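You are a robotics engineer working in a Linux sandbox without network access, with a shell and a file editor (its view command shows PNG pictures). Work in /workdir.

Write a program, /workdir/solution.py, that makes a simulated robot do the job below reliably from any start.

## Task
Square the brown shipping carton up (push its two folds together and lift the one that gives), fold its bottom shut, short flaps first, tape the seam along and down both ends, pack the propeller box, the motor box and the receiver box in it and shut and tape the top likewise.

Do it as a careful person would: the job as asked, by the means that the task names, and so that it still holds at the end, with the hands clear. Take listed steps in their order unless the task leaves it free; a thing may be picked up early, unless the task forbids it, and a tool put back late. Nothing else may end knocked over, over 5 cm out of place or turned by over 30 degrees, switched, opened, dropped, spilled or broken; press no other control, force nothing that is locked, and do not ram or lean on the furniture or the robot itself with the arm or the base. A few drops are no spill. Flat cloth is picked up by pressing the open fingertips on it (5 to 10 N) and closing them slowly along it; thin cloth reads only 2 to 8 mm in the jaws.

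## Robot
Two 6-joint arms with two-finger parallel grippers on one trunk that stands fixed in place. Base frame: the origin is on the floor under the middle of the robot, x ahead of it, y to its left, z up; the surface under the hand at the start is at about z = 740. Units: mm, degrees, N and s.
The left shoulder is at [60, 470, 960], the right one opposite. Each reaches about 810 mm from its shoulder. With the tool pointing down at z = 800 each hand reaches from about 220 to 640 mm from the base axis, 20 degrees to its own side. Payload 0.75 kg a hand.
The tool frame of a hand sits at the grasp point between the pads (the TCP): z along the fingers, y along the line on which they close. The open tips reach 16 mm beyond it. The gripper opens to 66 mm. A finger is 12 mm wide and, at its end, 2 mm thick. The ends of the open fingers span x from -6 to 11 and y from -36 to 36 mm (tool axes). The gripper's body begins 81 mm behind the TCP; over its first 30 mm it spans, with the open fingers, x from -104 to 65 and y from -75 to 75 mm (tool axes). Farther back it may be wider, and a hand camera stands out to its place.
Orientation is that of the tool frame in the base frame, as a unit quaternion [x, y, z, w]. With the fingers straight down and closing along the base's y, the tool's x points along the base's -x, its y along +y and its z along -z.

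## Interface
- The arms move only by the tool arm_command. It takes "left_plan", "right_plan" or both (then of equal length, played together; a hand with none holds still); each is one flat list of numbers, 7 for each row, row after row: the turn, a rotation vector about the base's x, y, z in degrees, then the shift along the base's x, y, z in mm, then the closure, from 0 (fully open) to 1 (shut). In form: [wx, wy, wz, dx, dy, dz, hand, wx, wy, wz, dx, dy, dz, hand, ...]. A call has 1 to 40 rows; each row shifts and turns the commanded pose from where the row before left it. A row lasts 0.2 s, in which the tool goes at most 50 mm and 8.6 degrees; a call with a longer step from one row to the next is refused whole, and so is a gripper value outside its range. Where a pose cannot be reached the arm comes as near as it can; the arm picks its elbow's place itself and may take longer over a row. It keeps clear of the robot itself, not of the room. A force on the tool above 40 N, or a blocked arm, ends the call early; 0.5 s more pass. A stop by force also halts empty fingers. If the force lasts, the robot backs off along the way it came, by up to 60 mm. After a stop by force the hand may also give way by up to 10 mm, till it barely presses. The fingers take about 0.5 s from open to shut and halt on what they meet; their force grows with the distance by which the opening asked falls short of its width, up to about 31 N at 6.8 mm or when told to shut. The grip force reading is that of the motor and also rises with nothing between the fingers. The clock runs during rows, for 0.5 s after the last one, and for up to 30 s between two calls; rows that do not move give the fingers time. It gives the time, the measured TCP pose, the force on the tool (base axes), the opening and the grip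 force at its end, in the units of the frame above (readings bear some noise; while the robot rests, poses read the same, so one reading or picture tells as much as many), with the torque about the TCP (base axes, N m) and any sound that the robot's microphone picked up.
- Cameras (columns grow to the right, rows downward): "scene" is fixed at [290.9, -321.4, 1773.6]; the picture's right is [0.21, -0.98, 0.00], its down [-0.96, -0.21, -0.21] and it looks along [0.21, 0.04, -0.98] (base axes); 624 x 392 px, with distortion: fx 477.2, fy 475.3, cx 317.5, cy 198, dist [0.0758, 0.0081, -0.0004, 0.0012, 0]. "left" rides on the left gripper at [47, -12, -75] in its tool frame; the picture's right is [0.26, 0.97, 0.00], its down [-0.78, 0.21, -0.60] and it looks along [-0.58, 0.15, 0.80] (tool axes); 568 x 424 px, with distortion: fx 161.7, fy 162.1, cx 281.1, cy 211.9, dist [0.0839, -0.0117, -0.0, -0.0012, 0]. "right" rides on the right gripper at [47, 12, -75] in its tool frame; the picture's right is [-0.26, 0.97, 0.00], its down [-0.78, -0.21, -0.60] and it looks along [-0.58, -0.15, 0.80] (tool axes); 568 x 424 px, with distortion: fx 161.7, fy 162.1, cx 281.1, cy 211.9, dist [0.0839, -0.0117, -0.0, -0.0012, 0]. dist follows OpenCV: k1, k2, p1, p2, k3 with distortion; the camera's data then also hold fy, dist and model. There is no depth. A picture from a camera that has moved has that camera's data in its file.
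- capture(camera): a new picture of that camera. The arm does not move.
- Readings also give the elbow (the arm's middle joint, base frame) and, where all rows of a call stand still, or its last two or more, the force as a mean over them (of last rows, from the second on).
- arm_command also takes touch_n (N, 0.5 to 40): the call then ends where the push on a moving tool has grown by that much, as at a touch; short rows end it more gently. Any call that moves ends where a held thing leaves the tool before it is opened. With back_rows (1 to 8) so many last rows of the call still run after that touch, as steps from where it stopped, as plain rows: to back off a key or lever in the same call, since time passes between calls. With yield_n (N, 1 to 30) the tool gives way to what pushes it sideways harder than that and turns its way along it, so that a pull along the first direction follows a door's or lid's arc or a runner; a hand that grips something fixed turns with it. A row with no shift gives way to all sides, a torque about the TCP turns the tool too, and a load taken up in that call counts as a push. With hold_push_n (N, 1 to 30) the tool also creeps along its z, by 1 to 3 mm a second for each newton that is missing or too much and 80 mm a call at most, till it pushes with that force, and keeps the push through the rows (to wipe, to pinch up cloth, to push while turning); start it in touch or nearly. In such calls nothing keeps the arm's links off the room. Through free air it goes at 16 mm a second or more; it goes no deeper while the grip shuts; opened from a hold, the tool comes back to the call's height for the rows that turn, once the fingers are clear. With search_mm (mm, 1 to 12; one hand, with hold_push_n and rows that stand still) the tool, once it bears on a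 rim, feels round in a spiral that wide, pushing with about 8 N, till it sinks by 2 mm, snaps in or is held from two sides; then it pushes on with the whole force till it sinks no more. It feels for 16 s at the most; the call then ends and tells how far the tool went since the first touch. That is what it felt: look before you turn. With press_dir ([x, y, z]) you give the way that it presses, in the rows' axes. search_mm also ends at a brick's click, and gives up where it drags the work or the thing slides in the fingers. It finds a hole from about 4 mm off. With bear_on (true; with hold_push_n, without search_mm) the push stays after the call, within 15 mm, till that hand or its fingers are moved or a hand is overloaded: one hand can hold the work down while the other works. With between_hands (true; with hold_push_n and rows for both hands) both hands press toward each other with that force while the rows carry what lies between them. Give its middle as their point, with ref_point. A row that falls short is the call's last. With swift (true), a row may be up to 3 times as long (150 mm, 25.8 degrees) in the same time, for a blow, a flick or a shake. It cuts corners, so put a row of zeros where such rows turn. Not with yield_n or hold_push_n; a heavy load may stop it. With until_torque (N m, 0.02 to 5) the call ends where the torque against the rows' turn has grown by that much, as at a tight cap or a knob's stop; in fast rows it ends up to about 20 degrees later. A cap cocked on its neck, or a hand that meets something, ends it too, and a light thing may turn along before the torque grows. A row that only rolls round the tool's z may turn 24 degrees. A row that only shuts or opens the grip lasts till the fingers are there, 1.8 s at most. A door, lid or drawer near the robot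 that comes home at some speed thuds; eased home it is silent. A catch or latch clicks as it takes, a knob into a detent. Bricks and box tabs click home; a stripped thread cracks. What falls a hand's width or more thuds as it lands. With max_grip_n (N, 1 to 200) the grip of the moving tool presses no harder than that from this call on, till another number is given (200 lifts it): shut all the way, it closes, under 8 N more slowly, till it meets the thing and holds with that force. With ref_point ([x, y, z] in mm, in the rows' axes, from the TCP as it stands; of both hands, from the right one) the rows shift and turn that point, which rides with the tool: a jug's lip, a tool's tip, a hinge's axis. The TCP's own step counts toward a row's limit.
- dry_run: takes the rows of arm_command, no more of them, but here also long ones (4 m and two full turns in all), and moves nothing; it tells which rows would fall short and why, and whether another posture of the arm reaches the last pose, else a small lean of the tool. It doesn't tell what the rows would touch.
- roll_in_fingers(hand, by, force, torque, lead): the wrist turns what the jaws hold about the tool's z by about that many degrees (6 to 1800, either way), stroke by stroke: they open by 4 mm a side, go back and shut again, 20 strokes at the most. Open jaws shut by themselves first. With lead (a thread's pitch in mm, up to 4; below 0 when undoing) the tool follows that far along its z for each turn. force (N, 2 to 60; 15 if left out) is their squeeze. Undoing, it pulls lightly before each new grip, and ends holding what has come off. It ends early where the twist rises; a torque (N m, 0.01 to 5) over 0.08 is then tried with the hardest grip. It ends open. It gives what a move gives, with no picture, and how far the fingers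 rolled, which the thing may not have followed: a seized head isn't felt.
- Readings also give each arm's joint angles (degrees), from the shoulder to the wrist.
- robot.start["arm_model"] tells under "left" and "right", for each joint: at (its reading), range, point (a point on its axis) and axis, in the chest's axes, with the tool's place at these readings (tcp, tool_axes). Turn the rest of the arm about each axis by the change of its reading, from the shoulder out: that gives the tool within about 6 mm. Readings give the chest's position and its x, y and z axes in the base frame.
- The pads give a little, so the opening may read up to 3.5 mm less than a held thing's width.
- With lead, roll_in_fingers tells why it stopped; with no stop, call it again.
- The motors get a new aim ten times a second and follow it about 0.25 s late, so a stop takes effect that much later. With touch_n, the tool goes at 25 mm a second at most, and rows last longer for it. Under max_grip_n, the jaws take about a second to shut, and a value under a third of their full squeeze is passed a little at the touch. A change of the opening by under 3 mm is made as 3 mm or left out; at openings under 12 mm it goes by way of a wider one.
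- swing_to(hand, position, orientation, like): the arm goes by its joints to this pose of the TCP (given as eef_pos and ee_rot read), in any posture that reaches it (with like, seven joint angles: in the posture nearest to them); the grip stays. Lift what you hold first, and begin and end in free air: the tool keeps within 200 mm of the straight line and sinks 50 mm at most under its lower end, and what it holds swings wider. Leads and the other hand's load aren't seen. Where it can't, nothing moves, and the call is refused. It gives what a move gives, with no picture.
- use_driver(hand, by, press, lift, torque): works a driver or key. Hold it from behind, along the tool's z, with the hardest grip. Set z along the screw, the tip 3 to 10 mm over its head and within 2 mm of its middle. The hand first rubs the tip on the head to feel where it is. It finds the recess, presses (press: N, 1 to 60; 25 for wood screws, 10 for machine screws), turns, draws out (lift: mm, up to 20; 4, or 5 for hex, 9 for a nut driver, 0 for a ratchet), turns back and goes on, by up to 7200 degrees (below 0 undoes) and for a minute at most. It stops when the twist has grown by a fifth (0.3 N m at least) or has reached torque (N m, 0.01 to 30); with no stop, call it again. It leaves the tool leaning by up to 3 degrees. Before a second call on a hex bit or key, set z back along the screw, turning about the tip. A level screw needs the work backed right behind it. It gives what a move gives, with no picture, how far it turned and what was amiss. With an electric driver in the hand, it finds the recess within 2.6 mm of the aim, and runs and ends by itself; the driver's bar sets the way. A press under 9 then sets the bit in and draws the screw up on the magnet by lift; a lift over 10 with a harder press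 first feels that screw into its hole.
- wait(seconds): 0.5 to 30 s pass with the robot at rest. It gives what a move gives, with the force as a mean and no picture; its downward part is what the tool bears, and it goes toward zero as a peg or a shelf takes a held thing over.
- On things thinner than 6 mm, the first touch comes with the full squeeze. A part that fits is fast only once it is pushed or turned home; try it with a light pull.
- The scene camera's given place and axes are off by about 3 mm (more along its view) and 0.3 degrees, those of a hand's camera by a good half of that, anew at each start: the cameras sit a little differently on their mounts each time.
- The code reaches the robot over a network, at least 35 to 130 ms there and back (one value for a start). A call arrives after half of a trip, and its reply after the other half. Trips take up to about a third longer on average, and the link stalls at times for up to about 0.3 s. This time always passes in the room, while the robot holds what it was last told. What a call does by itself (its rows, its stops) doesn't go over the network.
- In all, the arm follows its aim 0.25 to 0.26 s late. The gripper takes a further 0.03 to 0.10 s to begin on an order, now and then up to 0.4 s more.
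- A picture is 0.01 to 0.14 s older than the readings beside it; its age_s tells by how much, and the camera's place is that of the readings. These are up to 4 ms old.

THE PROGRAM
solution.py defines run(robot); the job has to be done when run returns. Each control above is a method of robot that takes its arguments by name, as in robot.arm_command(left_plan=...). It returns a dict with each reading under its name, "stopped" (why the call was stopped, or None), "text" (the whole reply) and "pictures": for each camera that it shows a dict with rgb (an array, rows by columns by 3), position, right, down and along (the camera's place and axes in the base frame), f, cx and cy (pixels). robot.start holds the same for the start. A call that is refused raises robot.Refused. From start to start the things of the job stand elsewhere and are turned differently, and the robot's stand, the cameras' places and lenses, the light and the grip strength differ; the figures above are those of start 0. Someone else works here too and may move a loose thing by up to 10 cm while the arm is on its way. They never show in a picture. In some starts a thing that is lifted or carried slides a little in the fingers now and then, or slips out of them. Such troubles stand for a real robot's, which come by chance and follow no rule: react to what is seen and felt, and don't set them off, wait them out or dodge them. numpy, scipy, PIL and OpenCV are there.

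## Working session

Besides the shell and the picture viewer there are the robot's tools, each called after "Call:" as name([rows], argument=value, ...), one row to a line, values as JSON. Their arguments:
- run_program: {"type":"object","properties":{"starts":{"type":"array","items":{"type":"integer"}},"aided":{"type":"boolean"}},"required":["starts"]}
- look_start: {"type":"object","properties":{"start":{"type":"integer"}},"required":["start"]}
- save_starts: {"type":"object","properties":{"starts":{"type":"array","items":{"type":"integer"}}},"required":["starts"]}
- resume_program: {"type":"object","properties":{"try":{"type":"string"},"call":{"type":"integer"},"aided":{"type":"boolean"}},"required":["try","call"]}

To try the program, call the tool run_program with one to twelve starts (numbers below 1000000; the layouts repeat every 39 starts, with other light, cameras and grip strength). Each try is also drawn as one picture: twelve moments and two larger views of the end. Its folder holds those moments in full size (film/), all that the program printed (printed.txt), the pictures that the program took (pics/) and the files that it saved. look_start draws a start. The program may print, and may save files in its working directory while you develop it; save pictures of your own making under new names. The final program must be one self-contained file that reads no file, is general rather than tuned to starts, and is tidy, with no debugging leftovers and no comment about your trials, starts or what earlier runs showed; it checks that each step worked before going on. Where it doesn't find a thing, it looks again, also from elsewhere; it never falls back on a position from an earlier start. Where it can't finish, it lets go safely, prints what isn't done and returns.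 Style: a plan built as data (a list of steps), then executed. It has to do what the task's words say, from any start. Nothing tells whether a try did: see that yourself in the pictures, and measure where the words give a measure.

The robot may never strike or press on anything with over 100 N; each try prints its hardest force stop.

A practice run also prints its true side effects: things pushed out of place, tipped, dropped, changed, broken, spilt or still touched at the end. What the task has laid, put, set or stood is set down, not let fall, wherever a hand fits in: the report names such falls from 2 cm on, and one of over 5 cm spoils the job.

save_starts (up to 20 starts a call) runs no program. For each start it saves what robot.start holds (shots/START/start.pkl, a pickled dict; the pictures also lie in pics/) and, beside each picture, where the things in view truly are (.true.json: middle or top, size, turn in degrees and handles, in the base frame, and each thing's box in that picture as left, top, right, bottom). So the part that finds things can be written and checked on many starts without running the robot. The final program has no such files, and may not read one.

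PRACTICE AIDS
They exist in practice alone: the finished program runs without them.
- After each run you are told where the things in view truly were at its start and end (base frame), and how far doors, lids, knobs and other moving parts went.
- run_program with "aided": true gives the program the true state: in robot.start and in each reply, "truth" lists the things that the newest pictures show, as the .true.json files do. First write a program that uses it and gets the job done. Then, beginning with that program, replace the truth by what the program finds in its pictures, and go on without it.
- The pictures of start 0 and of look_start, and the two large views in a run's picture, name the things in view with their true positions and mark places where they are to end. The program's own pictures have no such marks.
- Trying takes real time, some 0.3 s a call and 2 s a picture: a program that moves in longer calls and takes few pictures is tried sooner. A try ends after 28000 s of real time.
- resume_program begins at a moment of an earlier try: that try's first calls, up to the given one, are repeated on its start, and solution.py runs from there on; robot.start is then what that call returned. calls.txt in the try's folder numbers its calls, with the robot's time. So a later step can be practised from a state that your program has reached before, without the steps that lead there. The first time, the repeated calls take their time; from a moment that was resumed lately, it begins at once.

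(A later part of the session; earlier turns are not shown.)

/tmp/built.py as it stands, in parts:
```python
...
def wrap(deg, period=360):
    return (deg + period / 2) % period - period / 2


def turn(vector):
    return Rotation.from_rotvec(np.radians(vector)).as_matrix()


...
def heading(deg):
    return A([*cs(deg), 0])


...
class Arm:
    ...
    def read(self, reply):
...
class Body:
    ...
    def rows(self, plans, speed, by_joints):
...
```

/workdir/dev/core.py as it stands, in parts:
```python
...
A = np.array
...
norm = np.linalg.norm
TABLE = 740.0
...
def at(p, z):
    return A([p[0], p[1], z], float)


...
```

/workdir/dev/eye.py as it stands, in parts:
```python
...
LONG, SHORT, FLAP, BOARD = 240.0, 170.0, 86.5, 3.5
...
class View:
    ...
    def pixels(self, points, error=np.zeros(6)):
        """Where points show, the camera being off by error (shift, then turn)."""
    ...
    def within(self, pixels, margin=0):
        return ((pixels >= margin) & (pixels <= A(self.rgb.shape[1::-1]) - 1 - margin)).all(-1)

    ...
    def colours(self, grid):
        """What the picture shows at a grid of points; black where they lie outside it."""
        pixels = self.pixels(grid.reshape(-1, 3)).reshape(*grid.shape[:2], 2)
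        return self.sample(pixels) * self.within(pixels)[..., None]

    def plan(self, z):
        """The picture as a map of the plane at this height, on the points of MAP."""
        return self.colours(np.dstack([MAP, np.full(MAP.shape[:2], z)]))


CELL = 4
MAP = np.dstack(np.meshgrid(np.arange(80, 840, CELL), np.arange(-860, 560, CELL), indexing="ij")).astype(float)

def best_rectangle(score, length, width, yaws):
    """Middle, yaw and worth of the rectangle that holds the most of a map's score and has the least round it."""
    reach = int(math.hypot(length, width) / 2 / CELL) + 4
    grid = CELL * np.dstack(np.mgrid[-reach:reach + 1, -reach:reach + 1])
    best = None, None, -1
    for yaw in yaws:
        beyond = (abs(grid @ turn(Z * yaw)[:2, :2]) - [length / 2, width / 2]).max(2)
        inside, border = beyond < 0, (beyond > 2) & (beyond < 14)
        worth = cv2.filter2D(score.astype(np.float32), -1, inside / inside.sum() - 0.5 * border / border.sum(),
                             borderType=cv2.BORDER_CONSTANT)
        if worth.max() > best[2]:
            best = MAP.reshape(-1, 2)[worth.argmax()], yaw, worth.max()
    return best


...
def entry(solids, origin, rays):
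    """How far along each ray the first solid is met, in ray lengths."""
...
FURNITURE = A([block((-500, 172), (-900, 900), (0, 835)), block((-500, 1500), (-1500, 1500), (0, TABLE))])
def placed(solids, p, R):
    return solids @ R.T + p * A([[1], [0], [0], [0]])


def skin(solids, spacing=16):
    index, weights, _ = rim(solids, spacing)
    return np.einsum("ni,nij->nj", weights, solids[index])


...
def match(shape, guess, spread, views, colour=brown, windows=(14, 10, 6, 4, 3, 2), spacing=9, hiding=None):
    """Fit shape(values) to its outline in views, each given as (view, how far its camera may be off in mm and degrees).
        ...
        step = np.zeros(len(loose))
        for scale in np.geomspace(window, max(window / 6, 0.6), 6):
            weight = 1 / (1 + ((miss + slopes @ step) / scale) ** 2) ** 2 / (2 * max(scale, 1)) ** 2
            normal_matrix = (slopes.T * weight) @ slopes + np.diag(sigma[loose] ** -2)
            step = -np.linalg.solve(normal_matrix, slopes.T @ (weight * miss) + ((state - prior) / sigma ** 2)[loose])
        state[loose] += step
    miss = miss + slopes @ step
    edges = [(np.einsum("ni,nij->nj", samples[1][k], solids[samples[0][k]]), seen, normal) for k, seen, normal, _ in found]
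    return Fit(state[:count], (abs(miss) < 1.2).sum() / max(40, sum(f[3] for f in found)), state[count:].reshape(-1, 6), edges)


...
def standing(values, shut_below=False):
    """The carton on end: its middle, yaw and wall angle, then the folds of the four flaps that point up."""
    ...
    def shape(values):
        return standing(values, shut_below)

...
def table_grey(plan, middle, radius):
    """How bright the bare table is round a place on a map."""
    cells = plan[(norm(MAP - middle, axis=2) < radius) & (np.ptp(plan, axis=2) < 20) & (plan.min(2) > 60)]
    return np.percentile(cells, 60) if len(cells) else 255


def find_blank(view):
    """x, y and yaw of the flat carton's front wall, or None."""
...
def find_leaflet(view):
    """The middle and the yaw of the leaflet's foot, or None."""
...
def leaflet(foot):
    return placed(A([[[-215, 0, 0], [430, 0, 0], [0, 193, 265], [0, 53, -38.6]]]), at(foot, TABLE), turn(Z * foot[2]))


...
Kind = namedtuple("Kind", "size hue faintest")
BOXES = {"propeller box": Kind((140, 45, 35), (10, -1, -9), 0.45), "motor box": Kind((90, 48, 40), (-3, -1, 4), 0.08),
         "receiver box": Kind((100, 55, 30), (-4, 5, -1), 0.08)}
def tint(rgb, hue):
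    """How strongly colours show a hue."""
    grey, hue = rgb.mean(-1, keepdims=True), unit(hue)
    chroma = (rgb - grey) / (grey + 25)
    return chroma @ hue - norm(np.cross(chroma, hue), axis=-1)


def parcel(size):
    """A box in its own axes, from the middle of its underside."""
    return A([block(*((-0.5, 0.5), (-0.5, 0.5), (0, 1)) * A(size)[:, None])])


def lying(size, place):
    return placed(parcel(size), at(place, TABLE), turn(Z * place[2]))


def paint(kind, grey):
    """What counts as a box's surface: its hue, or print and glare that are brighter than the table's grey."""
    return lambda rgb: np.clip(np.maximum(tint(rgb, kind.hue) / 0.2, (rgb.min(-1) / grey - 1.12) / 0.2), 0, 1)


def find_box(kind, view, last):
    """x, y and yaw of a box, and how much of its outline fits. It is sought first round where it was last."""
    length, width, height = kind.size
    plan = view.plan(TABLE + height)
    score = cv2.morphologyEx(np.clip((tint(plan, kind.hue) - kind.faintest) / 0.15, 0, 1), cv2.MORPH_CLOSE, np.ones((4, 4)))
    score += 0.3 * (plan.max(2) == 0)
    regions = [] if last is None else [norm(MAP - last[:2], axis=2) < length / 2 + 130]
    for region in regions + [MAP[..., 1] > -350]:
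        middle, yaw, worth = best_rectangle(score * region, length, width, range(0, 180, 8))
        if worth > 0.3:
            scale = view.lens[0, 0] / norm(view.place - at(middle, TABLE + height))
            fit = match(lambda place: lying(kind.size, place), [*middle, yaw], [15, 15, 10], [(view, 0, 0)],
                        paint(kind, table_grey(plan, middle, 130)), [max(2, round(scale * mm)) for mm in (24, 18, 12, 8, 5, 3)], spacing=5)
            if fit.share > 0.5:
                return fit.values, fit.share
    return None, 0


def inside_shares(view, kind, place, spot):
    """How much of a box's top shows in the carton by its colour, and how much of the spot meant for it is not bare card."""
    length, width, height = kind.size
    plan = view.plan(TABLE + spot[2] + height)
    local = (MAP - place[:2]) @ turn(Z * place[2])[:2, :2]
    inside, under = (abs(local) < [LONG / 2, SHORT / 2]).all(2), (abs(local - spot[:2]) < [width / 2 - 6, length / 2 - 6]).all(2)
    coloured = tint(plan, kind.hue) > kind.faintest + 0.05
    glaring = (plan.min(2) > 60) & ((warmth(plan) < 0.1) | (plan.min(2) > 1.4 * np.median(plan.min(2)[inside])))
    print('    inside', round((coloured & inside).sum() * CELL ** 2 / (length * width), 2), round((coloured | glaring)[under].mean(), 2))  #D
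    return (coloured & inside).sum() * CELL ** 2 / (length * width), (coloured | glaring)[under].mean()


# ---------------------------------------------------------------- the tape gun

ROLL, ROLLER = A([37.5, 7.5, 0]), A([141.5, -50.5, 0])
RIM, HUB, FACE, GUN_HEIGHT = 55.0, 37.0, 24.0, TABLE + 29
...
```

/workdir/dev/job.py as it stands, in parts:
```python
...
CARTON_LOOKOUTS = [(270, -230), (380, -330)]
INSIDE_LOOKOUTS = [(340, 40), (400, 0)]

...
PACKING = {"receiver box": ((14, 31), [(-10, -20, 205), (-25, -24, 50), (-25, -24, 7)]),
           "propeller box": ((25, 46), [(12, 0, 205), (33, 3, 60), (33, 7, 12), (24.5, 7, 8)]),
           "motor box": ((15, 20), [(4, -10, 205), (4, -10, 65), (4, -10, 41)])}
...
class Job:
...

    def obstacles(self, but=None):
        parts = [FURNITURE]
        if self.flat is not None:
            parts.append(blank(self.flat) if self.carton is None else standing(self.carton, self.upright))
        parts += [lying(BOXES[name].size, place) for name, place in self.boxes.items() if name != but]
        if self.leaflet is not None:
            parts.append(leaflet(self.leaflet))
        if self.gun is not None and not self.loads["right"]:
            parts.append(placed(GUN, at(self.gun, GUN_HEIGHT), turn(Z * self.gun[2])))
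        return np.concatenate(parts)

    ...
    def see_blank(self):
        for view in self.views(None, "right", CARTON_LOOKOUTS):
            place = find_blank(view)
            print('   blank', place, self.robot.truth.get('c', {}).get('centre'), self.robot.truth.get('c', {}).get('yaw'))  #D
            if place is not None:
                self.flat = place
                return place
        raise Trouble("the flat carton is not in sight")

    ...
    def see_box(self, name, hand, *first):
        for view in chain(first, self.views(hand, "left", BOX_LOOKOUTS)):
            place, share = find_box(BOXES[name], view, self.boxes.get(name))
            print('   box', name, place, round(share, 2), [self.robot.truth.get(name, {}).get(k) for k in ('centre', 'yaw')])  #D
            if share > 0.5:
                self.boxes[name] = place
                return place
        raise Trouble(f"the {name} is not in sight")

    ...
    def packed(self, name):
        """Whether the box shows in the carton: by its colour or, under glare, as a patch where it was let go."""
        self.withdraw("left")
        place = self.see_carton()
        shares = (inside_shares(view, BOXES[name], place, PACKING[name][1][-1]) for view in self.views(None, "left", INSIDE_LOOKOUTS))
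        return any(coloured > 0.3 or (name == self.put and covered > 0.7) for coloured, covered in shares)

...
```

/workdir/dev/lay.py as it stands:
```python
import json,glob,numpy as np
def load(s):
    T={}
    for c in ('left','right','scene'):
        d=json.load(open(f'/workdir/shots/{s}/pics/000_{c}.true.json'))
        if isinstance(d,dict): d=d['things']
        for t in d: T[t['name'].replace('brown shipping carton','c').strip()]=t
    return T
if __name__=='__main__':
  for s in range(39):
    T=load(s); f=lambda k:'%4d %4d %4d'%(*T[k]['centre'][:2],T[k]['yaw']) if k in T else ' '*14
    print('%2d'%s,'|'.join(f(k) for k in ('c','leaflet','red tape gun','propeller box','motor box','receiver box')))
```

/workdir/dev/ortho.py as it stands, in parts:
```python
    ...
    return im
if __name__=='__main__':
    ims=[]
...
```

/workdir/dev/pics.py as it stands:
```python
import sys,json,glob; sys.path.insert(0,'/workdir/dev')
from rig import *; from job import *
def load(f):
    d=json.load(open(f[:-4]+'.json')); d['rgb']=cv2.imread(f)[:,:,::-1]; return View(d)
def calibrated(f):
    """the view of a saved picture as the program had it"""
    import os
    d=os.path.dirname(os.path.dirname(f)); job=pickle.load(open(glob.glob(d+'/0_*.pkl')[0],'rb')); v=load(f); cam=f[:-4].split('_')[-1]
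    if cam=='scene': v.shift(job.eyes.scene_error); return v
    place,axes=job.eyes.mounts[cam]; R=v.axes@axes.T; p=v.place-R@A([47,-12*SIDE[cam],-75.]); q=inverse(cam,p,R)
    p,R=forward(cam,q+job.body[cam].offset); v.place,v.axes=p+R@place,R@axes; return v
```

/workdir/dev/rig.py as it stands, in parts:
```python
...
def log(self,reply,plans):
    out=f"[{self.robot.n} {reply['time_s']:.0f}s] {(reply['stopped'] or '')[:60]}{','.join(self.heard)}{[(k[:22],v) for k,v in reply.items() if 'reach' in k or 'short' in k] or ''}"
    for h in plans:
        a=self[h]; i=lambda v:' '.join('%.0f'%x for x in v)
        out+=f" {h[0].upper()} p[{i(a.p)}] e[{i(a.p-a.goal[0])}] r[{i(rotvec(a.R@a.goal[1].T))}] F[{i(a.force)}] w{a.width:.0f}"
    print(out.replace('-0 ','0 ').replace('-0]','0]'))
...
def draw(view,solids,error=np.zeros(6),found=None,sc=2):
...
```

```bash
cd /workdir; sed -n 18,34p runs/082_start2/calls.txt | cut -c1-100; ls runs/082_start2/pics/*.png | xargs -n1 basename | sed -n 4,30p | tr '\n' ' '; sed -n '/#### 1/,+22p' runs/082_start2/log.txt | cut -c1-90
```

```text
18 25.9 s capture
19 34.5 s arm_command
20 34.6 s capture
21 34.7 s capture
22 37.2 s arm_command
23 37.3 s capture
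24 37.7 s capture
25 42.9 s arm_command
26 43.0 s capture
27 47.8 s arm_command
28 47.9 s capture
29 52.7 s arm_command
30 52.8 s capture
31 57.6 s arm_command
32 57.7 s capture
33 62.5 s arm_command
34 63.5 s arm_command
002_scene.png 003_scene.png 006_left.png 007_right.png 009_left.png 010_right.png 013_left.png 014_right.png 016_left.png 017_right.png 020_left.png 021_right.png 024_left.png 025_right.png 027_scene.png 028_scene.png 031_left.png 033_scene.png 035_left.png 038_scene.png 042_left.png 044_scene.png 046_left.png 049_scene.png 051_left.png 054_scene.png 056_left.png #### 1 find the things
== survey
[19 34s]  L p[291 189 1002] e[1 -1 2] r[0 -1 0] F[3 -3 -3] w66 R p[289 -569 999] e[-1 1 -1
[22 37s]  L p[238 439 1053] e[-2 -1 3] r[0 -1 0] F[3 -1 5] w66 R p[237 -440 1051] e[-3 0 1
   edges [192. 192. 204.] [400. 400. 400.] leaflet [ 590. -140.  -99.]
   blank [ 254.5 -120.9  -90.6] [258.0, -121.0, 742.0] -90.0
   gun [ 445.  -592.4   10.6] 1.0 [[454.0, -590.0, 769.0], 11.0]
   box propeller box [395.4 205.   58.5] 0.87 [[397.0, 203.0, 757.0], -120.0]
   box motor box [380.   37.7 145.8] 1.0 [[384.0, 37.0, 760.0], -34.0]
   box receiver box [503.2 179.6  78.7] 0.95 [[506.0, 179.0, 755.0], 78.0]
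#### 2 make room
== make_room
== roomy
#### 3 set the boxes aside
== clear_table
[25 43s]  L p[396 205 836] e[1 0 -1] r[0 0 0] F[-7 5 2] w66
   box propeller box None 0 [[397.0, 203.0, 757.0], -120.0]
[27 48s]  L p[238 440 1051] e[-2 0 1] r[0 0 0] F[4 -2 3] w66
   box propeller box [395.3 205.   58.6] 0.89 [[397.0, 203.0, 757.0], -120.0]
[29 53s]  L p[396 205 833] e[0 0 -4] r[0 1 0] F[-7 4 1] w66
   box propeller box None 0 [[397.0, 203.0, 757.0], -120.0]
[31 58s]  L p[238 441 1051] e[-2 1 1] r[0 -1 0] F[6 0 3] w66
   box propeller box [395.3 205.   58.6] 0.87 [[397.0, 203.0, 757.0], -120.0]
```

```bash
cd /workdir; cat > dev/boxset.py <<'E'
"""dataset of (view, box, truth) from the logs of aided runs"""
from pics import *
import re,os
out=[]
for d in sorted(glob.glob('/workdir/runs/0[89]*')+glob.glob('/workdir/runs/1*')):
    if not glob.glob(d+'/0_*.pkl') or not os.path.exists(d+'/log.txt'): continue
    caps=[int(l.split()[0]) for l in open(d+'/calls.txt') if 'capture' in l]; fs=[f for f in sorted(glob.glob(d+'/pics/*.png')) if '/000_' not in f]
    if len(caps)!=len(fs): print('mismatch',d,len(caps),len(fs)); continue
    pic=dict(zip(caps,fs)); n=0; fresh=False; stage=0; seen=set()
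    for l in open(d+'/log.txt'):
        if l.startswith('####'): stage=int(l.split()[1])
        m=re.match(r'\[(\d+) ',l)
        if m: n=int(m[1]); fresh=True; continue
        m=re.match(r'   box (\w+ box) .*\[\[(.*?)\], (.*)\]',l)
        if m and 'None]' not in l:
            t=(*eval(m[2])[:2],float(m[3])); z=eval(m[2])[2]
            if z>765 or (stage>8 and abs(t[1])<100): continue
            if stage==1: ks=[k for k in caps if k<=n+1 and (pic[k].endswith('left.png') or k>n-1)]
            elif fresh: ks=[n+1]
            else: ks=[]
            for k in ks:
                key=(pic.get(k,'')[-8:],m[1],t,stage) if stage>1 else (k,m[1])
                if k in pic and key not in seen: seen.add(key); out.append((pic[k],m[1],t,stage))
        if not l.startswith('=='): fresh=fresh and stage==1
import lay
for s in range(39):
    T=lay.load(s)
    for b in BOXES:
        if b in T: out.append((glob.glob(f'/workdir/shots/{s}/pics/*scene.png')[0],b,(*T[b]['centre'][:2],T[b]['yaw']),-1))
pickle.dump(out,open('/tmp/boxset.pkl','wb')); print(len(out))
E
cd dev; python3 boxset.py; cat > /tmp/t.py <<'E'
import sys; sys.path.insert(0,'/workdir/dev')
from pics import *
D=pickle.load(open('/tmp/boxset.pkl','rb')); rows=[]
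def hs(rgb):
    r,g,b=rgb.T; return (g-b)/(r-b+1e-3),(r-b)/(r+25)
for f,n,t,st in D:
    if n!='propeller box' or not (f.endswith('scene.png') or st>1): continue
    v=load(f) if st<0 else calibrated(f); plan=v.plan(775); loc=(MAP-t[:2])@turn(Z*t[2])[:2,:2]; ins=(abs(loc)<[62,14]).all(2)&(plan.max(2)>0)
    h,s=hs(plan[ins]); k=s>0.2
    if k.sum()<10: print(f[14:],'few');continue
    c=''
    if st<=1:
        b=find_blank(v)
        if b is not None:
            pl=v.plan(750); loc=(MAP-b[:2])@turn(Z*b[2])[:2,:2]; ins=(abs(loc-[85,0])<[190,120]).all(2)&(pl.max(2)>90); hh,ss=hs(pl[ins]); c=f'card h{np.percentile(hh,[2,50]).round(2)} s{np.percentile(ss,[50,98]).round(2)}'
    np.set_printoptions(precision=2); rows.append((np.median(h[k]),f[14:-4].replace('/pics/',' '),np.percentile(h[k],[25,50,90]),np.percentile(s,[25,50,90]),c))
rows.sort(key=lambda r:r[0])
for r in rows[:3]+rows[3:-14:8]+rows[-14:]: print(*r[1:])
E
python3 /tmp/t.py
```

```text
558
082_start2 031_left [0.29 0.33 0.42] [0.21 0.35 0.71] 
/13 000_scene [0.32 0.34 0.41] [0.01 0.02 0.31] card h[0.5  0.54] s[0.36 0.38]
/7 000_scene [0.32 0.35 0.38] [0.01 0.01 0.13] card h[0.5  0.55] s[0.36 0.37]
081_start31 046_left [0.31 0.35 0.41] [0.21 0.4  0.68] 
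082_start2 033_scene [0.36 0.38 0.41] [0.39 0.5  0.64] 
081_start14 045_left [0.36 0.39 0.44] [0.38 0.59 0.73] 
/5 000_scene [0.38 0.4  0.41] [0.34 0.45 0.73] card h[0.53 0.56] s[0.36 0.37]
082_start5 059_left [0.39 0.4  0.44] [0.36 0.68 0.81] 
082_start38 060_scene [0.39 0.41 0.49] [0.26 0.37 0.51] 
082_start34 076_scene [0.4  0.41 0.45] [0.48 0.58 0.8 ] 
081_start14 319_left [0.4  0.42 0.43] [0.43 0.68 0.76] 
/6 000_scene [0.41 0.43 0.47] [-0.01  0.13  0.66] card h[0.51 0.55] s[0.35 0.36]
081_start31 027_scene [0.42 0.44 0.51] [0.42 0.59 0.76] card h[0.54 0.55] s[0.36 0.37]
/38 000_scene [0.43 0.45 0.55] [0.3  0.44 0.63] card h[0.53 0.56] s[0.34 0.36]
081_start9 028_scene [0.43 0.45 0.54] [0.37 0.49 0.67] card h[0.55 0.56] s[0.37 0.38]
081_start3 074_scene [0.43 0.45 0.59] [0.36 0.51 0.6 ] 
082_start19 094_scene [0.44 0.45 0.59] [0.38 0.57 0.7 ] 
/9 000_scene [0.43 0.45 0.55] [0.35 0.47 0.66] card h[0.11 0.56] s[0.37 0.38]
/22 000_scene [0.45 0.45 0.49] [0.52 0.67 0.81] card h[0.53 0.56] s[0.35 0.37]
/25 000_scene [0.39 0.45 0.66] [0.01 0.27 0.64] card h[-0.5   0.55] s[0.36 0.37]
082_start22 027_scene [0.45 0.46 0.52] [0.54 0.7  0.79] card h[0.54 0.55] s[0.36 0.37]
082_start22 062_scene [0.46 0.46 0.52] [0.55 0.71 0.79] 
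/17 000_scene [0.43 0.47 0.55] [0.   0.09 0.33] card h[0.52 0.55] s[0.36 0.37]
081_start3 027_scene [0.45 0.47 0.61] [0.36 0.53 0.62] card h[0.55 0.56] s[0.36 0.37]
/32 000_scene [0.47 0.47 0.5 ] [0.55 0.71 0.85] card h[0.53 0.56] s[0.35 0.37]
082_start38 062_left [0.44 0.48 0.49] [0.04 0.06 0.48] 
/1 000_scene [0.47 0.5  0.63] [0.37 0.49 0.7 ] card h[0.51 0.55] s[0.36 0.37]
082_start19 028_scene [0.47 0.51 0.65] [0.35 0.47 0.66] card h[0.52 0.54] s[0.35 0.36]
```

```bash
cd /workdir; cp dev/eye.py dev/eye_082.py; python3 - <<'E'
s=open('dev/eye.py').read()
a=s.index('def find_box(kind, view, last):'); b=s.index('def inside_shares(')
s=s[:a]+'''def find_box(kind, view, last):
    """x, y and yaw of a box, or None. It is sought round where it was last, then all over the table."""
    length, width, height = kind.size
    plan = view.plan(TABLE + height)
    colour = paint(kind, table_grey(plan, (450, 100) if last is None else last[:2], 220))
    strong = np.clip((tint(plan, kind.hue) - kind.faintest) / 0.1, 0, 1).astype(np.float32)
    score = (cv2.morphologyEx(strong, cv2.MORPH_CLOSE, np.ones((5, 5))) + colour(plan)) / 2 + 0.2 * (plan.max(2) == 0)
    regions = [MAP[..., 1] > -350] if last is None else [norm(MAP - last[:2], axis=2) < length / 2 + 130, MAP[..., 1] > -350]

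    def fitted(guess):
        scale = view.lens[0, 0] / norm(view.place - at(guess, TABLE + height))
        fit = match(lambda place: lying(kind.size, place), guess, [15, 15, 10], [(view, 0, 0)],
                    paint(kind, table_grey(plan, guess[:2], 130)), [max(2, round(scale * mm)) for mm in (24, 18, 12, 8, 5, 3)], spacing=5)
        top = rectangle(fit.values, length - 6, width - 6) & (plan.max(2) > 0)
        if top.sum() * CELL ** 2 < 0.35 * length * width or strong[top].mean() < 0.06:
            return 0, guess
        print('      cand', fit.values, round(fit.share, 2), strong[top].mean().round(2), score[top].mean().round(2))  #D
        return fit.share * min(1, score[top].mean() / 0.5), fit.values

    found = [(0, None)] if last is None else [fitted(last)]
    for region in regions:
        for _ in range(2):
            middle, yaw, worth = best_rectangle(score * region, length, width, range(0, 180, 8))
            if worth > 0.2:
                found.append(fitted(A([*middle, yaw])))
            share, place = max(found, key=lambda result: result[0])
            if share > 0.8:
                return place
            region = region & ~rectangle([*middle, yaw], length + 40, width + 40)
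    return place if share > 0.5 else None


'''+s[b:]
s=s.replace('''def best_rectangle(score,''','''def rectangle(place, length, width):
    """The cells of the map that lie within a rectangle."""
    return (abs((MAP - place[:2]) @ turn(Z * place[2])[:2, :2]) < [length / 2, width / 2]).all(2)


def best_rectangle(score,''')
s=s.replace("(10, -1, -9), 0.45)","(10, -1, -9), 0.34)")
open('dev/eye.py','w').write(s)
E
cat > /tmp/bt.py <<'E'
import sys; sys.path.insert(0,'/workdir/dev')
from pics import *
import io,contextlib,multiprocessing as mp
D=pickle.load(open('/tmp/boxset.pkl','rb'))
def one(i):
    f,n,t,st=D[i]; v=load(f) if st<0 else calibrated(f); rng=np.random.default_rng(i); t=A(t,float); res=[]
    corners=placed(parcel(BOXES[n].size),at(t,740),turn(Z*t[2])); P=skin(corners); vis=(v.within(v.pixels(P))&((P-v.place)@v.axes[:,2]>0)).mean()
    for last in ([None] if st<=1 else [t+rng.normal(size=3)*[4,4,2], t+rng.uniform(30,100)*heading(rng.uniform(0,360))]):
        o=io.StringIO()
        with contextlib.redirect_stdout(o): p=find_box(BOXES[n],v,last)
        e=None if p is None else np.r_[p[:2]-t[:2],wrap(p[2]-t[2],180)]
        res.append((f[14:-4].replace('/pics/',' '),n,st,round(vis,2),e,o.getvalue().replace('\n','').replace('     cand','')[:150]))
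    return res
if __name__=='__main__':
    t0=time.time(); R=sum(mp.Pool(2).map(one,range(len(D))),[]); pickle.dump(R,open('/tmp/bt.pkl','wb'))
    bad=[r for r in R if r[4] is not None and (norm(r[4][:2])>17 or abs(r[4][2])>5)]; miss=[r for r in R if r[4] is None and r[2]>0 and r[3]>0.6]
    print(len(R),'bad',len(bad),'miss',len(miss),'startmiss',sum(r[4] is None and r[2]<0 for r in R),time.time()-t0)
    for r in bad: print('BAD',*r)
    for r in miss[:40]: print('MISS',*r)
E
OMP_NUM_THREADS=1 python3 /tmp/bt.py
```

```text
663 bad 8 miss 44 startmiss 22 59.09050226211548
BAD 082_start0 005_left propeller box 1 1.0 [-34.6 -20.7  -2.4]   [500.4  80.3  18.6] 0.54 0.77 0.99
BAD 082_start22 020_left propeller box 1 0.18 [ 165.8 -451.5   52.6]   [ 588.8 -283.5  119.6] 0.54 0.19 0.59
BAD 082_start34 006_left propeller box 1 1.0 [-31.8   1.3  -0.4]   [504.2  85.3  -4.4] 0.58 0.34 0.52  [ 771.7 -315.1  149.8] 0.31 0.14 0.57
BAD 082_start34 009_left propeller box 1 1.0 [-23.7   1.7   0. ]   [512.3  85.7  -4. ] 0.56 0.48 0.82  [ 777.1 -307.3   26.4] 0.39 0.39 0.64
BAD /3 000_scene receiver box -1 1.0 [-13.2 -18.3  -0.3]   [533.8 176.7  79.7] 0.59 0.88 0.9
BAD /4 000_scene propeller box -1 1.0 [ 302.9 -400.1  -16.4]   [409.1 122.3 106.2] 0.55 0.45 0.56  [ 718.9 -276.1   89.6] 0.67 0.32 0.65
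BAD /25 000_scene propeller box -1 1.0 [ 299.7 -515.    38.6]   [379.2 207.6  43.4] 0.47 0.44 0.7  [ 704.7 -279.    83.6] 0.51 0.37 0.68
BAD /37 000_scene motor box -1 1.0 [ 5.   6.8 -5. ]   [385.  147.8  96. ] 0.68 0.81 0.89
MISS 081_start12 020_left motor box 1 1.0 None   [341.2  35.4  96.8] 0.16 0.53 0.69
MISS 081_start12 024_left motor box 1 1.0 None   [294.1  19.3 107.1] 0.19 0.56 0.6
MISS 081_start12 024_left receiver box 1 1.0 None 
MISS 081_start14 024_left propeller box 1 1.0 None 
MISS 081_start14 009_left receiver box 1 1.0 None   [451.5 105.8 133.4] 0.16 0.57 0.61
MISS 081_start23 013_left propeller box 1 1.0 None 
MISS 081_start23 024_left propeller box 1 1.0 None 
MISS 081_start23 006_left receiver box 1 1.0 None   [530.2  31.5  53.5] 0.46 0.87 0.89
MISS 081_start23 013_left receiver box 1 1.0 None   [526.4  -0.4  14.4] 0.12 0.6 0.62
MISS 081_start23 016_left receiver box 1 0.66 None 
MISS 081_start23 024_left receiver box 1 1.0 None   [547.3  54.5  -2.7] 0.07 0.43 0.46
MISS 081_start31 006_left receiver box 1 1.0 None   [607.4 186.6  36.7] 0.36 0.83 0.85
MISS 082_start0 009_left motor box 1 1.0 None   [419.8 -38.6  55.2] 0.28 0.81 0.86
MISS 082_start0 016_left motor box 1 1.0 None 
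MISS 082_start0 023_left motor box 1 1.0 None   [510.5 -29.3   1.5] 0.1 0.13 0.22
MISS 082_start0 005_left receiver box 1 1.0 None   [548.  -68.6  -5.6] 0.37 0.77 0.79
MISS 082_start0 009_left receiver box 1 1.0 None 
MISS 082_start0 016_left receiver box 1 1.0 None 
MISS 082_start0 023_left receiver box 1 1.0 None 
MISS 082_start19 021_left motor box 1 1.0 None   [350.2  -2.4  46.3] 0.23 0.34 0.46
MISS 082_start19 025_left motor box 1 1.0 None   [294.8 -32.3 106.2] 0.11 0.53 0.6
MISS 082_start19 009_left receiver box 1 0.75 None   [603.1  57.4  32. ] 0.27 0.87 0.92
MISS 082_start2 024_left motor box 1 1.0 None 
MISS 082_start22 016_left motor box 1 0.93 None   [276.4 174.1  56.8] 0.11 0.54 0.66
MISS 082_start27 025_left motor box 1 1.0 None   [321.2 135.9 150.8] 0.17 0.49 0.57
MISS 082_start34 013_left propeller box 1 1.0 None   [ 776.6 -319.4    7.1] 0.28 0.26 0.56  [ 823.3 -221.8   88.4] 0.32 0.23 0.52
MISS 082_start34 024_left motor box 1 1.0 None   [318.8 113.8   2.4] 0.11 0.12 0.21
MISS 082_start34 013_left receiver box 1 1.0 None 
MISS 082_start36 006_left propeller box 1 1.0 None   [615.6 177.3  55.3] 0.24 0.67 0.77
MISS 082_start36 009_left propeller box 1 0.77 None   [655.  148.6 126.5] 0.35 0.58 0.9
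MISS 082_start36 006_left motor box 1 1.0 None   [486.1  27.1  11.7] 0.21 0.96 0.97
MISS 082_start36 020_left motor box 1 0.64 None   [508.1  35.8  26.5] 0.33 0.92 0.95
MISS 082_start36 024_left motor box 1 1.0 None   [535.6  67.6 159.8] 0.23 0.81 0.84
MISS 082_start36 082_left propeller box 3 0.95 None   [640.2 237.3 -76.7] 0.24 0.7 0.84  [664.5 147.2 106.6] 0.5 0.56 0.95  [664.5 147.2 106.6] 0.5 0.56 0.95  [ 721.5 -327.4    1.8] 0.06 0.15 0.45
MISS 082_start38 012_left propeller box 1 1.0 None   [476.4 -35.1  65.4] 0.12 0.25 0.47
MISS 082_start38 023_left propeller box 1 1.0 None   [475.  -83.3  94. ] 0.08 0.14 0.43
MISS 082_start38 023_left motor box 1 1.0 None   [328.4  91.2   2. ] 0.32 0.24 0.24
MISS 082_start38 012_left receiver box 1 1.0 None 
MISS 082_start38 023_left receiver box 1 1.0 None 
MISS 082_start38 062_left propeller box 3 1.0 None   [406.4  44.7  78. ] 0.38 0.18 0.3  [369.7  94.8  -6.2] 0.25 0.19 0.34  [369.7  94.8  -6.2] 0.25 0.19 0.34
```

```bash
cd /workdir; cat > /tmp/t.py <<'E'
import sys; sys.path.insert(0,'/workdir/dev')
from pics import *
import eye
C=[('36/pics/082_left',(664,148,-73)),('38/pics/062_left',(408,43,79))]
ims=[]
for f,t in C:
    v=calibrated('/workdir/runs/082_start'+f+'.png'); kind=BOXES['propeller box']; plan=v.plan(775)
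    sc=v.lens[0,0]/norm(v.place-at(t,775)); col=paint(kind, table_grey(plan, t[:2], 130))
    fit=match(lambda place: lying(kind.size, place), t, [15, 15, 10], [(v, 0, 0)],col, [max(2, round(sc * mm)) for mm in (24, 18, 12, 8, 5, 3)], spacing=5)
    print(fit.values,fit.share,sc)
    ims.append(np.hstack([draw(v,lying(kind.size,fit.values),found=fit.edges[0],sc=1),np.dstack([col(v.rgb)*255]*3).astype(np.uint8)]))
cv2.imwrite('/workdir/v/a.png',np.vstack(ims))
E
python3 /tmp/t.py; python3 - <<'E'
import pickle
R=pickle.load(open('/tmp/bt.pkl','rb'))
for r in R:
    if r[4] is None and r[2]>0 and (r[2]>1 or 'scene' in r[0]): print(r)
E
```

```text
[664.5 147.2 -73.3] 0.5111111111111111 1.0028138937929698
[406.4  44.7  77.9] 0.37777777777777777 0.44008240754192474
('082_start19 354_left', 'motor box', 12, np.float64(0.11), None, '')
('082_start19 354_left', 'motor box', 12, np.float64(0.11), None, '')
('082_start27 060_left', 'receiver box', 3, np.float64(0.23), None, '')
('082_start27 060_left', 'receiver box', 3, np.float64(0.23), None, '')
('082_start36 082_left', 'propeller box', 3, np.float64(0.95), None, '  [640.2 237.3 -76.7] 0.24 0.7 0.84  [664.5 147.2 106.6] 0.5 0.56 0.95  [664.5 147.2 106.6] 0.5 0.56 0.95  [ 721.5 -327.4    1.8] 0.06 0.15 0.45')
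('082_start38 062_left', 'propeller box', 3, np.float64(1.0), None, '  [406.4  44.7  78. ] 0.38 0.18 0.3  [369.7  94.8  -6.2] 0.25 0.19 0.34  [369.7  94.8  -6.2] 0.25 0.19 0.34')
('082_start38 062_left', 'propeller box', 3, np.float64(1.0), None, '  [369.7  94.8  -6.2] 0.25 0.19 0.34  [369.7  94.8  -6.2] 0.25 0.19 0.34')
```

View /workdir/v/a.png

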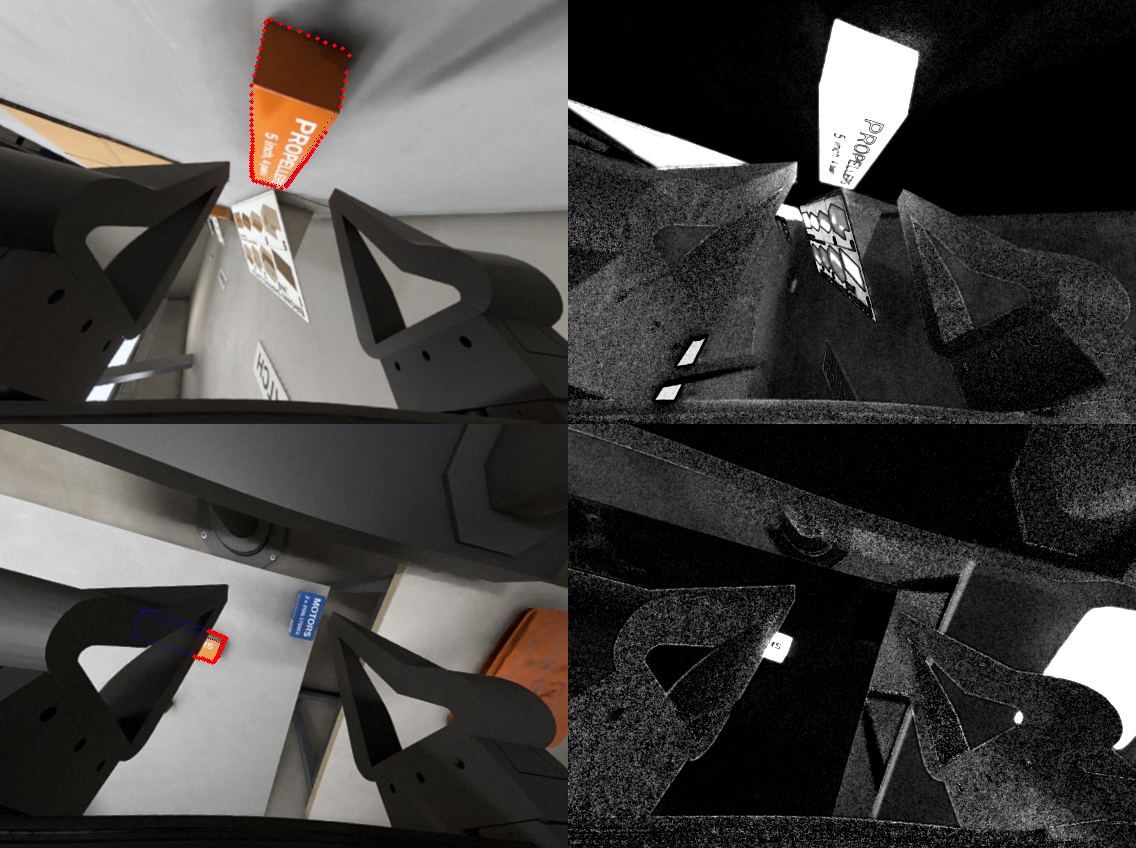

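```bash
cd /workdir; python3 - <<'E'
s=open('dev/eye.py').read()
s=s.replace("(abs(miss) < 1.2).sum() / max(40, sum(f[3] for f in found))","(abs(miss) < 0.6 * window).sum() / max(40, sum(f[3] for f in found))")
s=s.replace("for mm in (24, 18, 12, 8, 5, 3)], spacing=5)","for mm in (24, 18, 12, 8, 5, 4)], spacing=5)")
s=s.replace('''def find_box(kind, view, last):
    """x, y and yaw of a box, or None. It is sought round where it was last, then all over the table."""
    length, width, height = kind.size
    plan = view.plan(TABLE + height)
''','''def find_box(kind, view, last, hiding):
    """x, y and yaw of a box, or None. It is sought round where it was last, then all over the table."""
    length, width, height = kind.size
    plan = view.plan(TABLE + height, hiding)
''')
s=s.replace('''    def plan(self, z):
        """The picture as a map of the plane at this height, on the points of MAP."""
        return self.colours(np.dstack([MAP, np.full(MAP.shape[:2], z)]))
''','''    def plan(self, z, hiding=None):
        """The picture as a map of the plane at this height, on the points of MAP; black where solids hide it."""
        grid = np.dstack([MAP, np.full(MAP.shape[:2], z)])
        plan = self.colours(grid)
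        if hiding is not None:
            plan[entry(hiding, self.place, grid.reshape(-1, 3) - self.place).reshape(MAP.shape[:2]) < 1] = 0
        return plan
''')
a=s.index('def inside_shares('); b=s.index('# ---------------------------------------------------------------- the tape gun')
s=s[:a]+'''def inside_shares(view, kind, place, spot):
    """How much of a box's top shows in the carton by its colour, and how much of the spot meant for it is not bare card."""
    length, width, height = kind.size
    plan, inside = view.plan(TABLE + spot[2] + height), rectangle(place, LONG, SHORT)
    under = rectangle(A([*(at(place, 0) + turn(Z * place[2]) @ spot)[:2], place[2]]), width - 12, length - 12)
    light = np.log(plan + 8) - np.median(np.log(plan + 8)[inside], 0)
    unlike = (plan.max(2) > 70) & ((np.ptp(light, axis=2) > 0.15) | (light.mean(2) > 0.35))
    coloured = unlike & (tint(plan, kind.hue) > kind.faintest + 0.08)
    print('    inside', round((coloured & inside).sum() * CELL ** 2 / (length * width), 2), round(unlike[under].mean(), 2))  #D
    return (coloured & inside).sum() * CELL ** 2 / (length * width), unlike[under].mean()


'''+s[b:]
open('dev/eye.py','w').write(s)
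s=open('dev/job.py').read()
s=s.replace('''            place, share = find_box(BOXES[name], view, self.boxes.get(name))
            print('   box', name, place, round(share, 2), [''','''            place = find_box(BOXES[name], view, self.boxes.get(name), self.fixtures())
            print('   box', name, place, [''')
s=s.replace('''            if share > 0.5:
                self.boxes[name] = place''','''            if place is not None:
                self.boxes[name] = place''')
s=s.replace('''    def obstacles(self, but=None):
        parts = [FURNITURE]
''','''    def fixtures(self):
        return FURNITURE if self.leaflet is None else np.concatenate([FURNITURE, leaflet(self.leaflet)])

    def obstacles(self, but=None):
        parts = [self.fixtures()]
''')
s=s.replace('''        if self.leaflet is not None:
            parts.append(leaflet(self.leaflet))
''','')
s=s.replace("INSIDE_LOOKOUTS = [(340, 40), (400, 0)]","INSIDE_LOOKOUTS = [(340, 40), (390, 70)]")
open('dev/job.py','w').write(s)
s=open('/tmp/bt.py').read()
s=s.replace("find_box(BOXES[n],v,last)","find_box(BOXES[n],v,last,H)").replace("    corners=","    import os; L=find_leaflet(v) if st<0 else pickle.load(open(glob.glob(os.path.dirname(f)+'/../1_*.pkl')[0],'rb')).leaflet; H=FURNITURE if L is None else np.concatenate([FURNITURE,leaflet(L)])\n    corners=").replace("r[2]>0 and r[3]>0.6","(r[2]>1 or (r[2]>0 and 'scene' in r[0])) and r[3]>0.6")
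open('/tmp/bt.py','w').write(s)
E
OMP_NUM_THREADS=1 python3 /tmp/bt.py; cat > /tmp/t.py <<'E'
import sys; sys.path.insert(0,'/workdir/dev')
from pics import *
import io,contextlib
for d in sorted(glob.glob('/workdir/runs/08[12]*')):
    old=None; out=[]
    for f in sorted(glob.glob(d+'/pics/*scene.png')):
        if not 275<int(f.split('/')[-1][:3])<520: continue
        v=calibrated(f); fit=match(lambda x:standing(x,True),A([385,3,180,92,-30,0,-30,0.]),(20,20,8,10,8,8,8,8),[(v,0,0)],windows=(20,14,10,6,4,3,2))
        if fit.share<0.8 or fit.values[4]>-20 or fit.values[5]>20: continue
        with contextlib.redirect_stdout(io.StringIO()): r=A([inside_shares(v,BOXES[n],fit.values,PACKING[n][1][-1]) for n in PACKING]).ravel()
        if old is None or abs(r-old).max()>0.15: out.append(' '.join('%3d'%(100*x) for x in r))
        old=r
    if out: print(d[-11:].ljust(12),' | '.join(out))
E
python3 /tmp/t.py
```

```text
663 bad 5 miss 2 startmiss 23 67.81631851196289
BAD 082_start0 005_left propeller box 1 1.0 [-34.6 -20.7  -2.4]   [500.4  80.3  18.6] 0.54 0.77 0.99
BAD 082_start34 006_left propeller box 1 1.0 [-31.8   1.3  -0.4]   [504.2  85.3  -4.4] 0.58 0.34 0.52
BAD 082_start34 009_left propeller box 1 1.0 [-23.7   1.7   0. ]   [512.3  85.7  -4. ] 0.56 0.48 0.82
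BAD /3 000_scene receiver box -1 1.0 [-13.2 -18.3  -0.3]   [533.8 176.7  79.7] 0.59 0.88 0.9
BAD /37 000_scene motor box -1 1.0 [ 5.   6.8 -5. ]   [385.  147.8  96. ] 0.68 0.81 0.89
MISS 082_start38 062_left propeller box 3 1.0 None   [406.4  44.7  78. ] 0.38 0.18 0.3  [369.7  94.8  -6.2] 0.25 0.19 0.34  [369.7  94.8  -6.2] 0.25 0.19 0.34
MISS 082_start38 062_left propeller box 3 1.0 None   [369.7  94.8  -6.2] 0.25 0.19 0.34  [369.7  94.8  -6.2] 0.25 0.19 0.34
081_start12    0   0   0   0   0   0 |  71 100   0   4   0 100 |  55 100  94 100   0 100 |   8 100  61  92  98 100
081_start14    0   0   0   0   0   0 |  76 100   0   0   0  78 |  65 100  89 100   0  98 |  18 100  52  94  92 100
081_start23    0   0   0   0   0   0 |   0 100   0   2   0  82
/081_start3    0   0   0   0   0   0 |   0 100   0   7   0  99
081_start31    0   0   0   0   0   0 |   5 100   0   0   0  66
/081_start9    0   0   0   0   0   0 |   0 100   0   0   0  77
/082_start0    0   0   0   0   0   0 |  64 100   0   0   0  77 |  66 100  19 100   0 100
082_start19    0   0   0   0   0   0 |  30 100   0   7   0  98 |  32 100  79 100   0  98 |   0 100  68  92  86 100
082_start27    0   0   0   0   0   0 |  78 100   0   1   0  55 |  68 100  49  98   0 100 |  24 100  38  90  94 100
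082_start34    0  62   0  68   0  42 |  96 100   0  53   0  89 |  83 100  85 100   0  88 |  16 100  63  94 114 100
/082_start5    0   0   0   0   0   0 |  73 100   0   0   0 100 |  62 100  93 100   0 100 |  16 100  64  90  88 100
```

```bash
cd /workdir; sed -i 's/covered > 0.7)/covered > 0.8)/' dev/job.py; dev/TL runs/082_start5 | sed -n '18,36p'; grep -n -A12 -m1 "== sealed" runs/082_start5/log.txt | cut -c1-110; grep -B3 -A30 "left the tool;" runs/082_start7/log.txt | cut -c1-120 | head -50; for s in 5 7; do ls runs/082_start$s/pics/*left.png | awk -F/ '$4+0>200 && $4+0<300 {printf "%s ", $4}'; echo; done
```

```text
[224 372s] rip F[1 -7 2] ro [22 1 14] true [28 2 10] psi 36 c 2
[226 374s] rip F[1 -6 2] ro [54 6 15] true [64 6 11] psi 34 c 6
[228 376s] rip F[3 -9 2] ro [87 10 16] true [97 9 10] psi 31 c 8
[230 378s] rip F[2 -7 1] ro [106 -7 15] true [116 -7 9] psi 31 c 3
[232 379s] F[1 -7 -4] ro [144 -4 -13] true [158 -3 -20] psi 41 c -5
[234 381s] F[2 -1 -2] ro [137 6 1] true [137 2 -0] psi 29 c -0
[236 382s] F[4 -8 -3] ro [136 -7 1] true [134 -15 2] psi 24 c -2
[238 383s] F[-6 4 4] ro [132 -12 4] true [133 -17 3] psi 21 c -3
[240 385s] F[-12 12 2] ro [128 -0 4] true [134 -11 1] psi 18 c 1
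[242 386s] F[-10 6 9] ro [127 -1 6] true [134 -9 1] psi 14 c 2
[244 388s] F[0 6 -4] ro [129 7 -51] true [141 3 -57] psi 45 c -3
[246 390s] snap F[-4 4 -11] ro [125 -1 -38] true [142 -1 -45] psi 50 c -1
[248 394s] F[-2 8 0]
[249 396s] L p[397 -16 1002] e[0 0 -7] r[0 0 0] F[1 -1 -6] w66
[276 480s] F[-11 -2 -9]
[277 482s] F[-12 -6 -8] ro [-160 -5 -48] true [-152 -4 -45] psi 90 c -1
[279 484s] F[4 2 -9]
[280 485s] F[17 8 -1]
[281 486s] F[20 6 0] ro [-138 2 -40] true [-134 3 -41] psi 86 c 1
279:== sealed
280-[256 421s]  L p[238 438 1052] e[-2 -2 2] r[-1 -1 -1] F[4 -1 3] w66
281-[257 428s]  R p[240 -444 1050] e[0 -4 0] r[-1 -1 -1] F[1 -1 -3] w53
282-   carton [ 376.2 -118.2 -199.6   87.8   89.    90.    90.    90. ] 0.81
283-[260 435s]  L p[194 -91 925] e[-6 0 -7] r[1 1 0] F[1 13 2] w66
284-[262 440s]  L p[226 -41 947] e[1 0 -4] r[1 0 0] F[0 -11 -3] w66
285-[264 442s]  L p[173 -57 974] e[1 1 0] r[0 0 0] F[1 11 0] w66
286-[266 448s]  L p[239 443 1053] e[-1 3 3] r[0 -1 0] F[5 -1 3] w66
287-    sealed [np.float64(1.0), np.float64(0.3), 1] {'name': 'red tape gun', 'centre': [440.0, -648.0, 769.0]
288-shut and tape the bottom: it did not work
289-== slide seam
290-== fold_long
291-[267 453s]  L p[318 -99 981] e[-3 1 -8] r[1 0 0] F[-8 10 -1] w66
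[166 307s]  R p[400 -530 762] e[2 0 0] r[0 0 0] F[-5 1 5] w66
[167 309s]  R p[399 -529 762] e[0 1 0] r[0 0 -1] F[5 -2 0] w22
[168 314s] stopped in row 21 (right hand): the held thing left the toolthud R p[451 -526 940] e[0 0 0] r[0 0 0] F[1 -1 2
shut and tape the bottom: stopped in row 21 (right hand): the held thing left the tool; the commanded pose is now the me
[169 315s]  L p[316 -85 952] e[0 -1 5] r[-1 0 0] F[0 1 0] w66
[170 318s]  L p[325 -67 1018] e[2 -1 6] r[-1 -1 0] F[2 -1 -6] w66
[171 319s]  R p[451 -525 940] e[0 1 0] r[0 0 0] F[2 -2 -4] w22
[172 321s]  R p[433 -526 1011] e[1 2 5] r[0 -1 0] F[2 1 -6] w22
[173 326s]  L p[238 438 1064] e[-2 -2 14] r[1 -1 -1] F[4 -1 3] w66
[174 333s]  R p[240 -438 1057] e[0 2 7] r[1 0 0] F[0 0 -5] w22
== sealed
   carton [ 370.7 -109.3 -200.8   87.7   90.    90.    90.    90. ] 0.92
[177 339s]  L p[204 -73 928] e[10 5 -8] r[3 1 -1] F[1 12 2] w66
[179 344s]  L p[224 -23 945] e[5 1 -4] r[2 1 2] F[0 -11 -4] w66
[181 348s]  L p[161 -56 972] e[2 -2 5] r[0 -2 -2] F[2 11 1] w66
[183 354s]  L p[241 440 1060] e[1 0 10] r[1 -1 0] F[5 -2 4] w66
    sealed [np.float64(0.9727272727272728), np.float64(0.2), 1] {'name': 'red tape gun', 'centre': [467.0, -491.0, 769.0
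== slide seam
== fold_long
[184 359s]  L p[331 -86 989] e[15 4 0] r[-1 0 3] F[-8 10 0] w66
[185 361s]  L p[324 -87 989] e[8 3 1] r[0 0 1] F[-8 10 0] w66
[186 363s]  L p[311 -90 947] e[-5 0 -2] r[0 0 -1] F[2 -2 21] w66
== take_gun
[187 370s]  R p[374 -530 851] e[-5 1 -1] r[-1 1 0] F[0 0 2] w66
[188 371s]  R p[375 -530 851] e[-4 1 -1] r[0 1 0] F[-5 3 1] w66
   gun [ 469.4 -488.3  -25. ] 0.65 [[467.0, -491.0, 769.0], -26.0]
shut and tape the bottom: the tape gun lies where the right hand cannot take it
[190 373s]  L p[309 -92 948] e[-1 -2 2] r[-1 0 0] F[2 -4 -1] w66
[191 375s]  L p[314 -73 1005] e[-4 -1 -7] r[1 1 -1] F[1 -2 -6] w66
[192 377s]  R p[377 -531 851] e[0 0 0] r[0 0 0] F[1 -1 1] w66
[193 379s]  R p[361 -529 924] e[-1 3 2] r[0 0 0] F[1 1 -7] w66
[194 384s]  L p[237 436 1059] e[-3 -4 9] r[1 0 -1] F[4 0 2] w66
[195 390s]  R p[240 -440 1052] e[0 0 2] r[0 1 0] F[1 -1 -5] w66
== sealed
293_left.png 295_left.png 297_left.png 
207_left.png 209_left.png 211_left.png 230_left.png 232_left.png 234_left.png 250_left.png 252_left.png 254_left.png 
```

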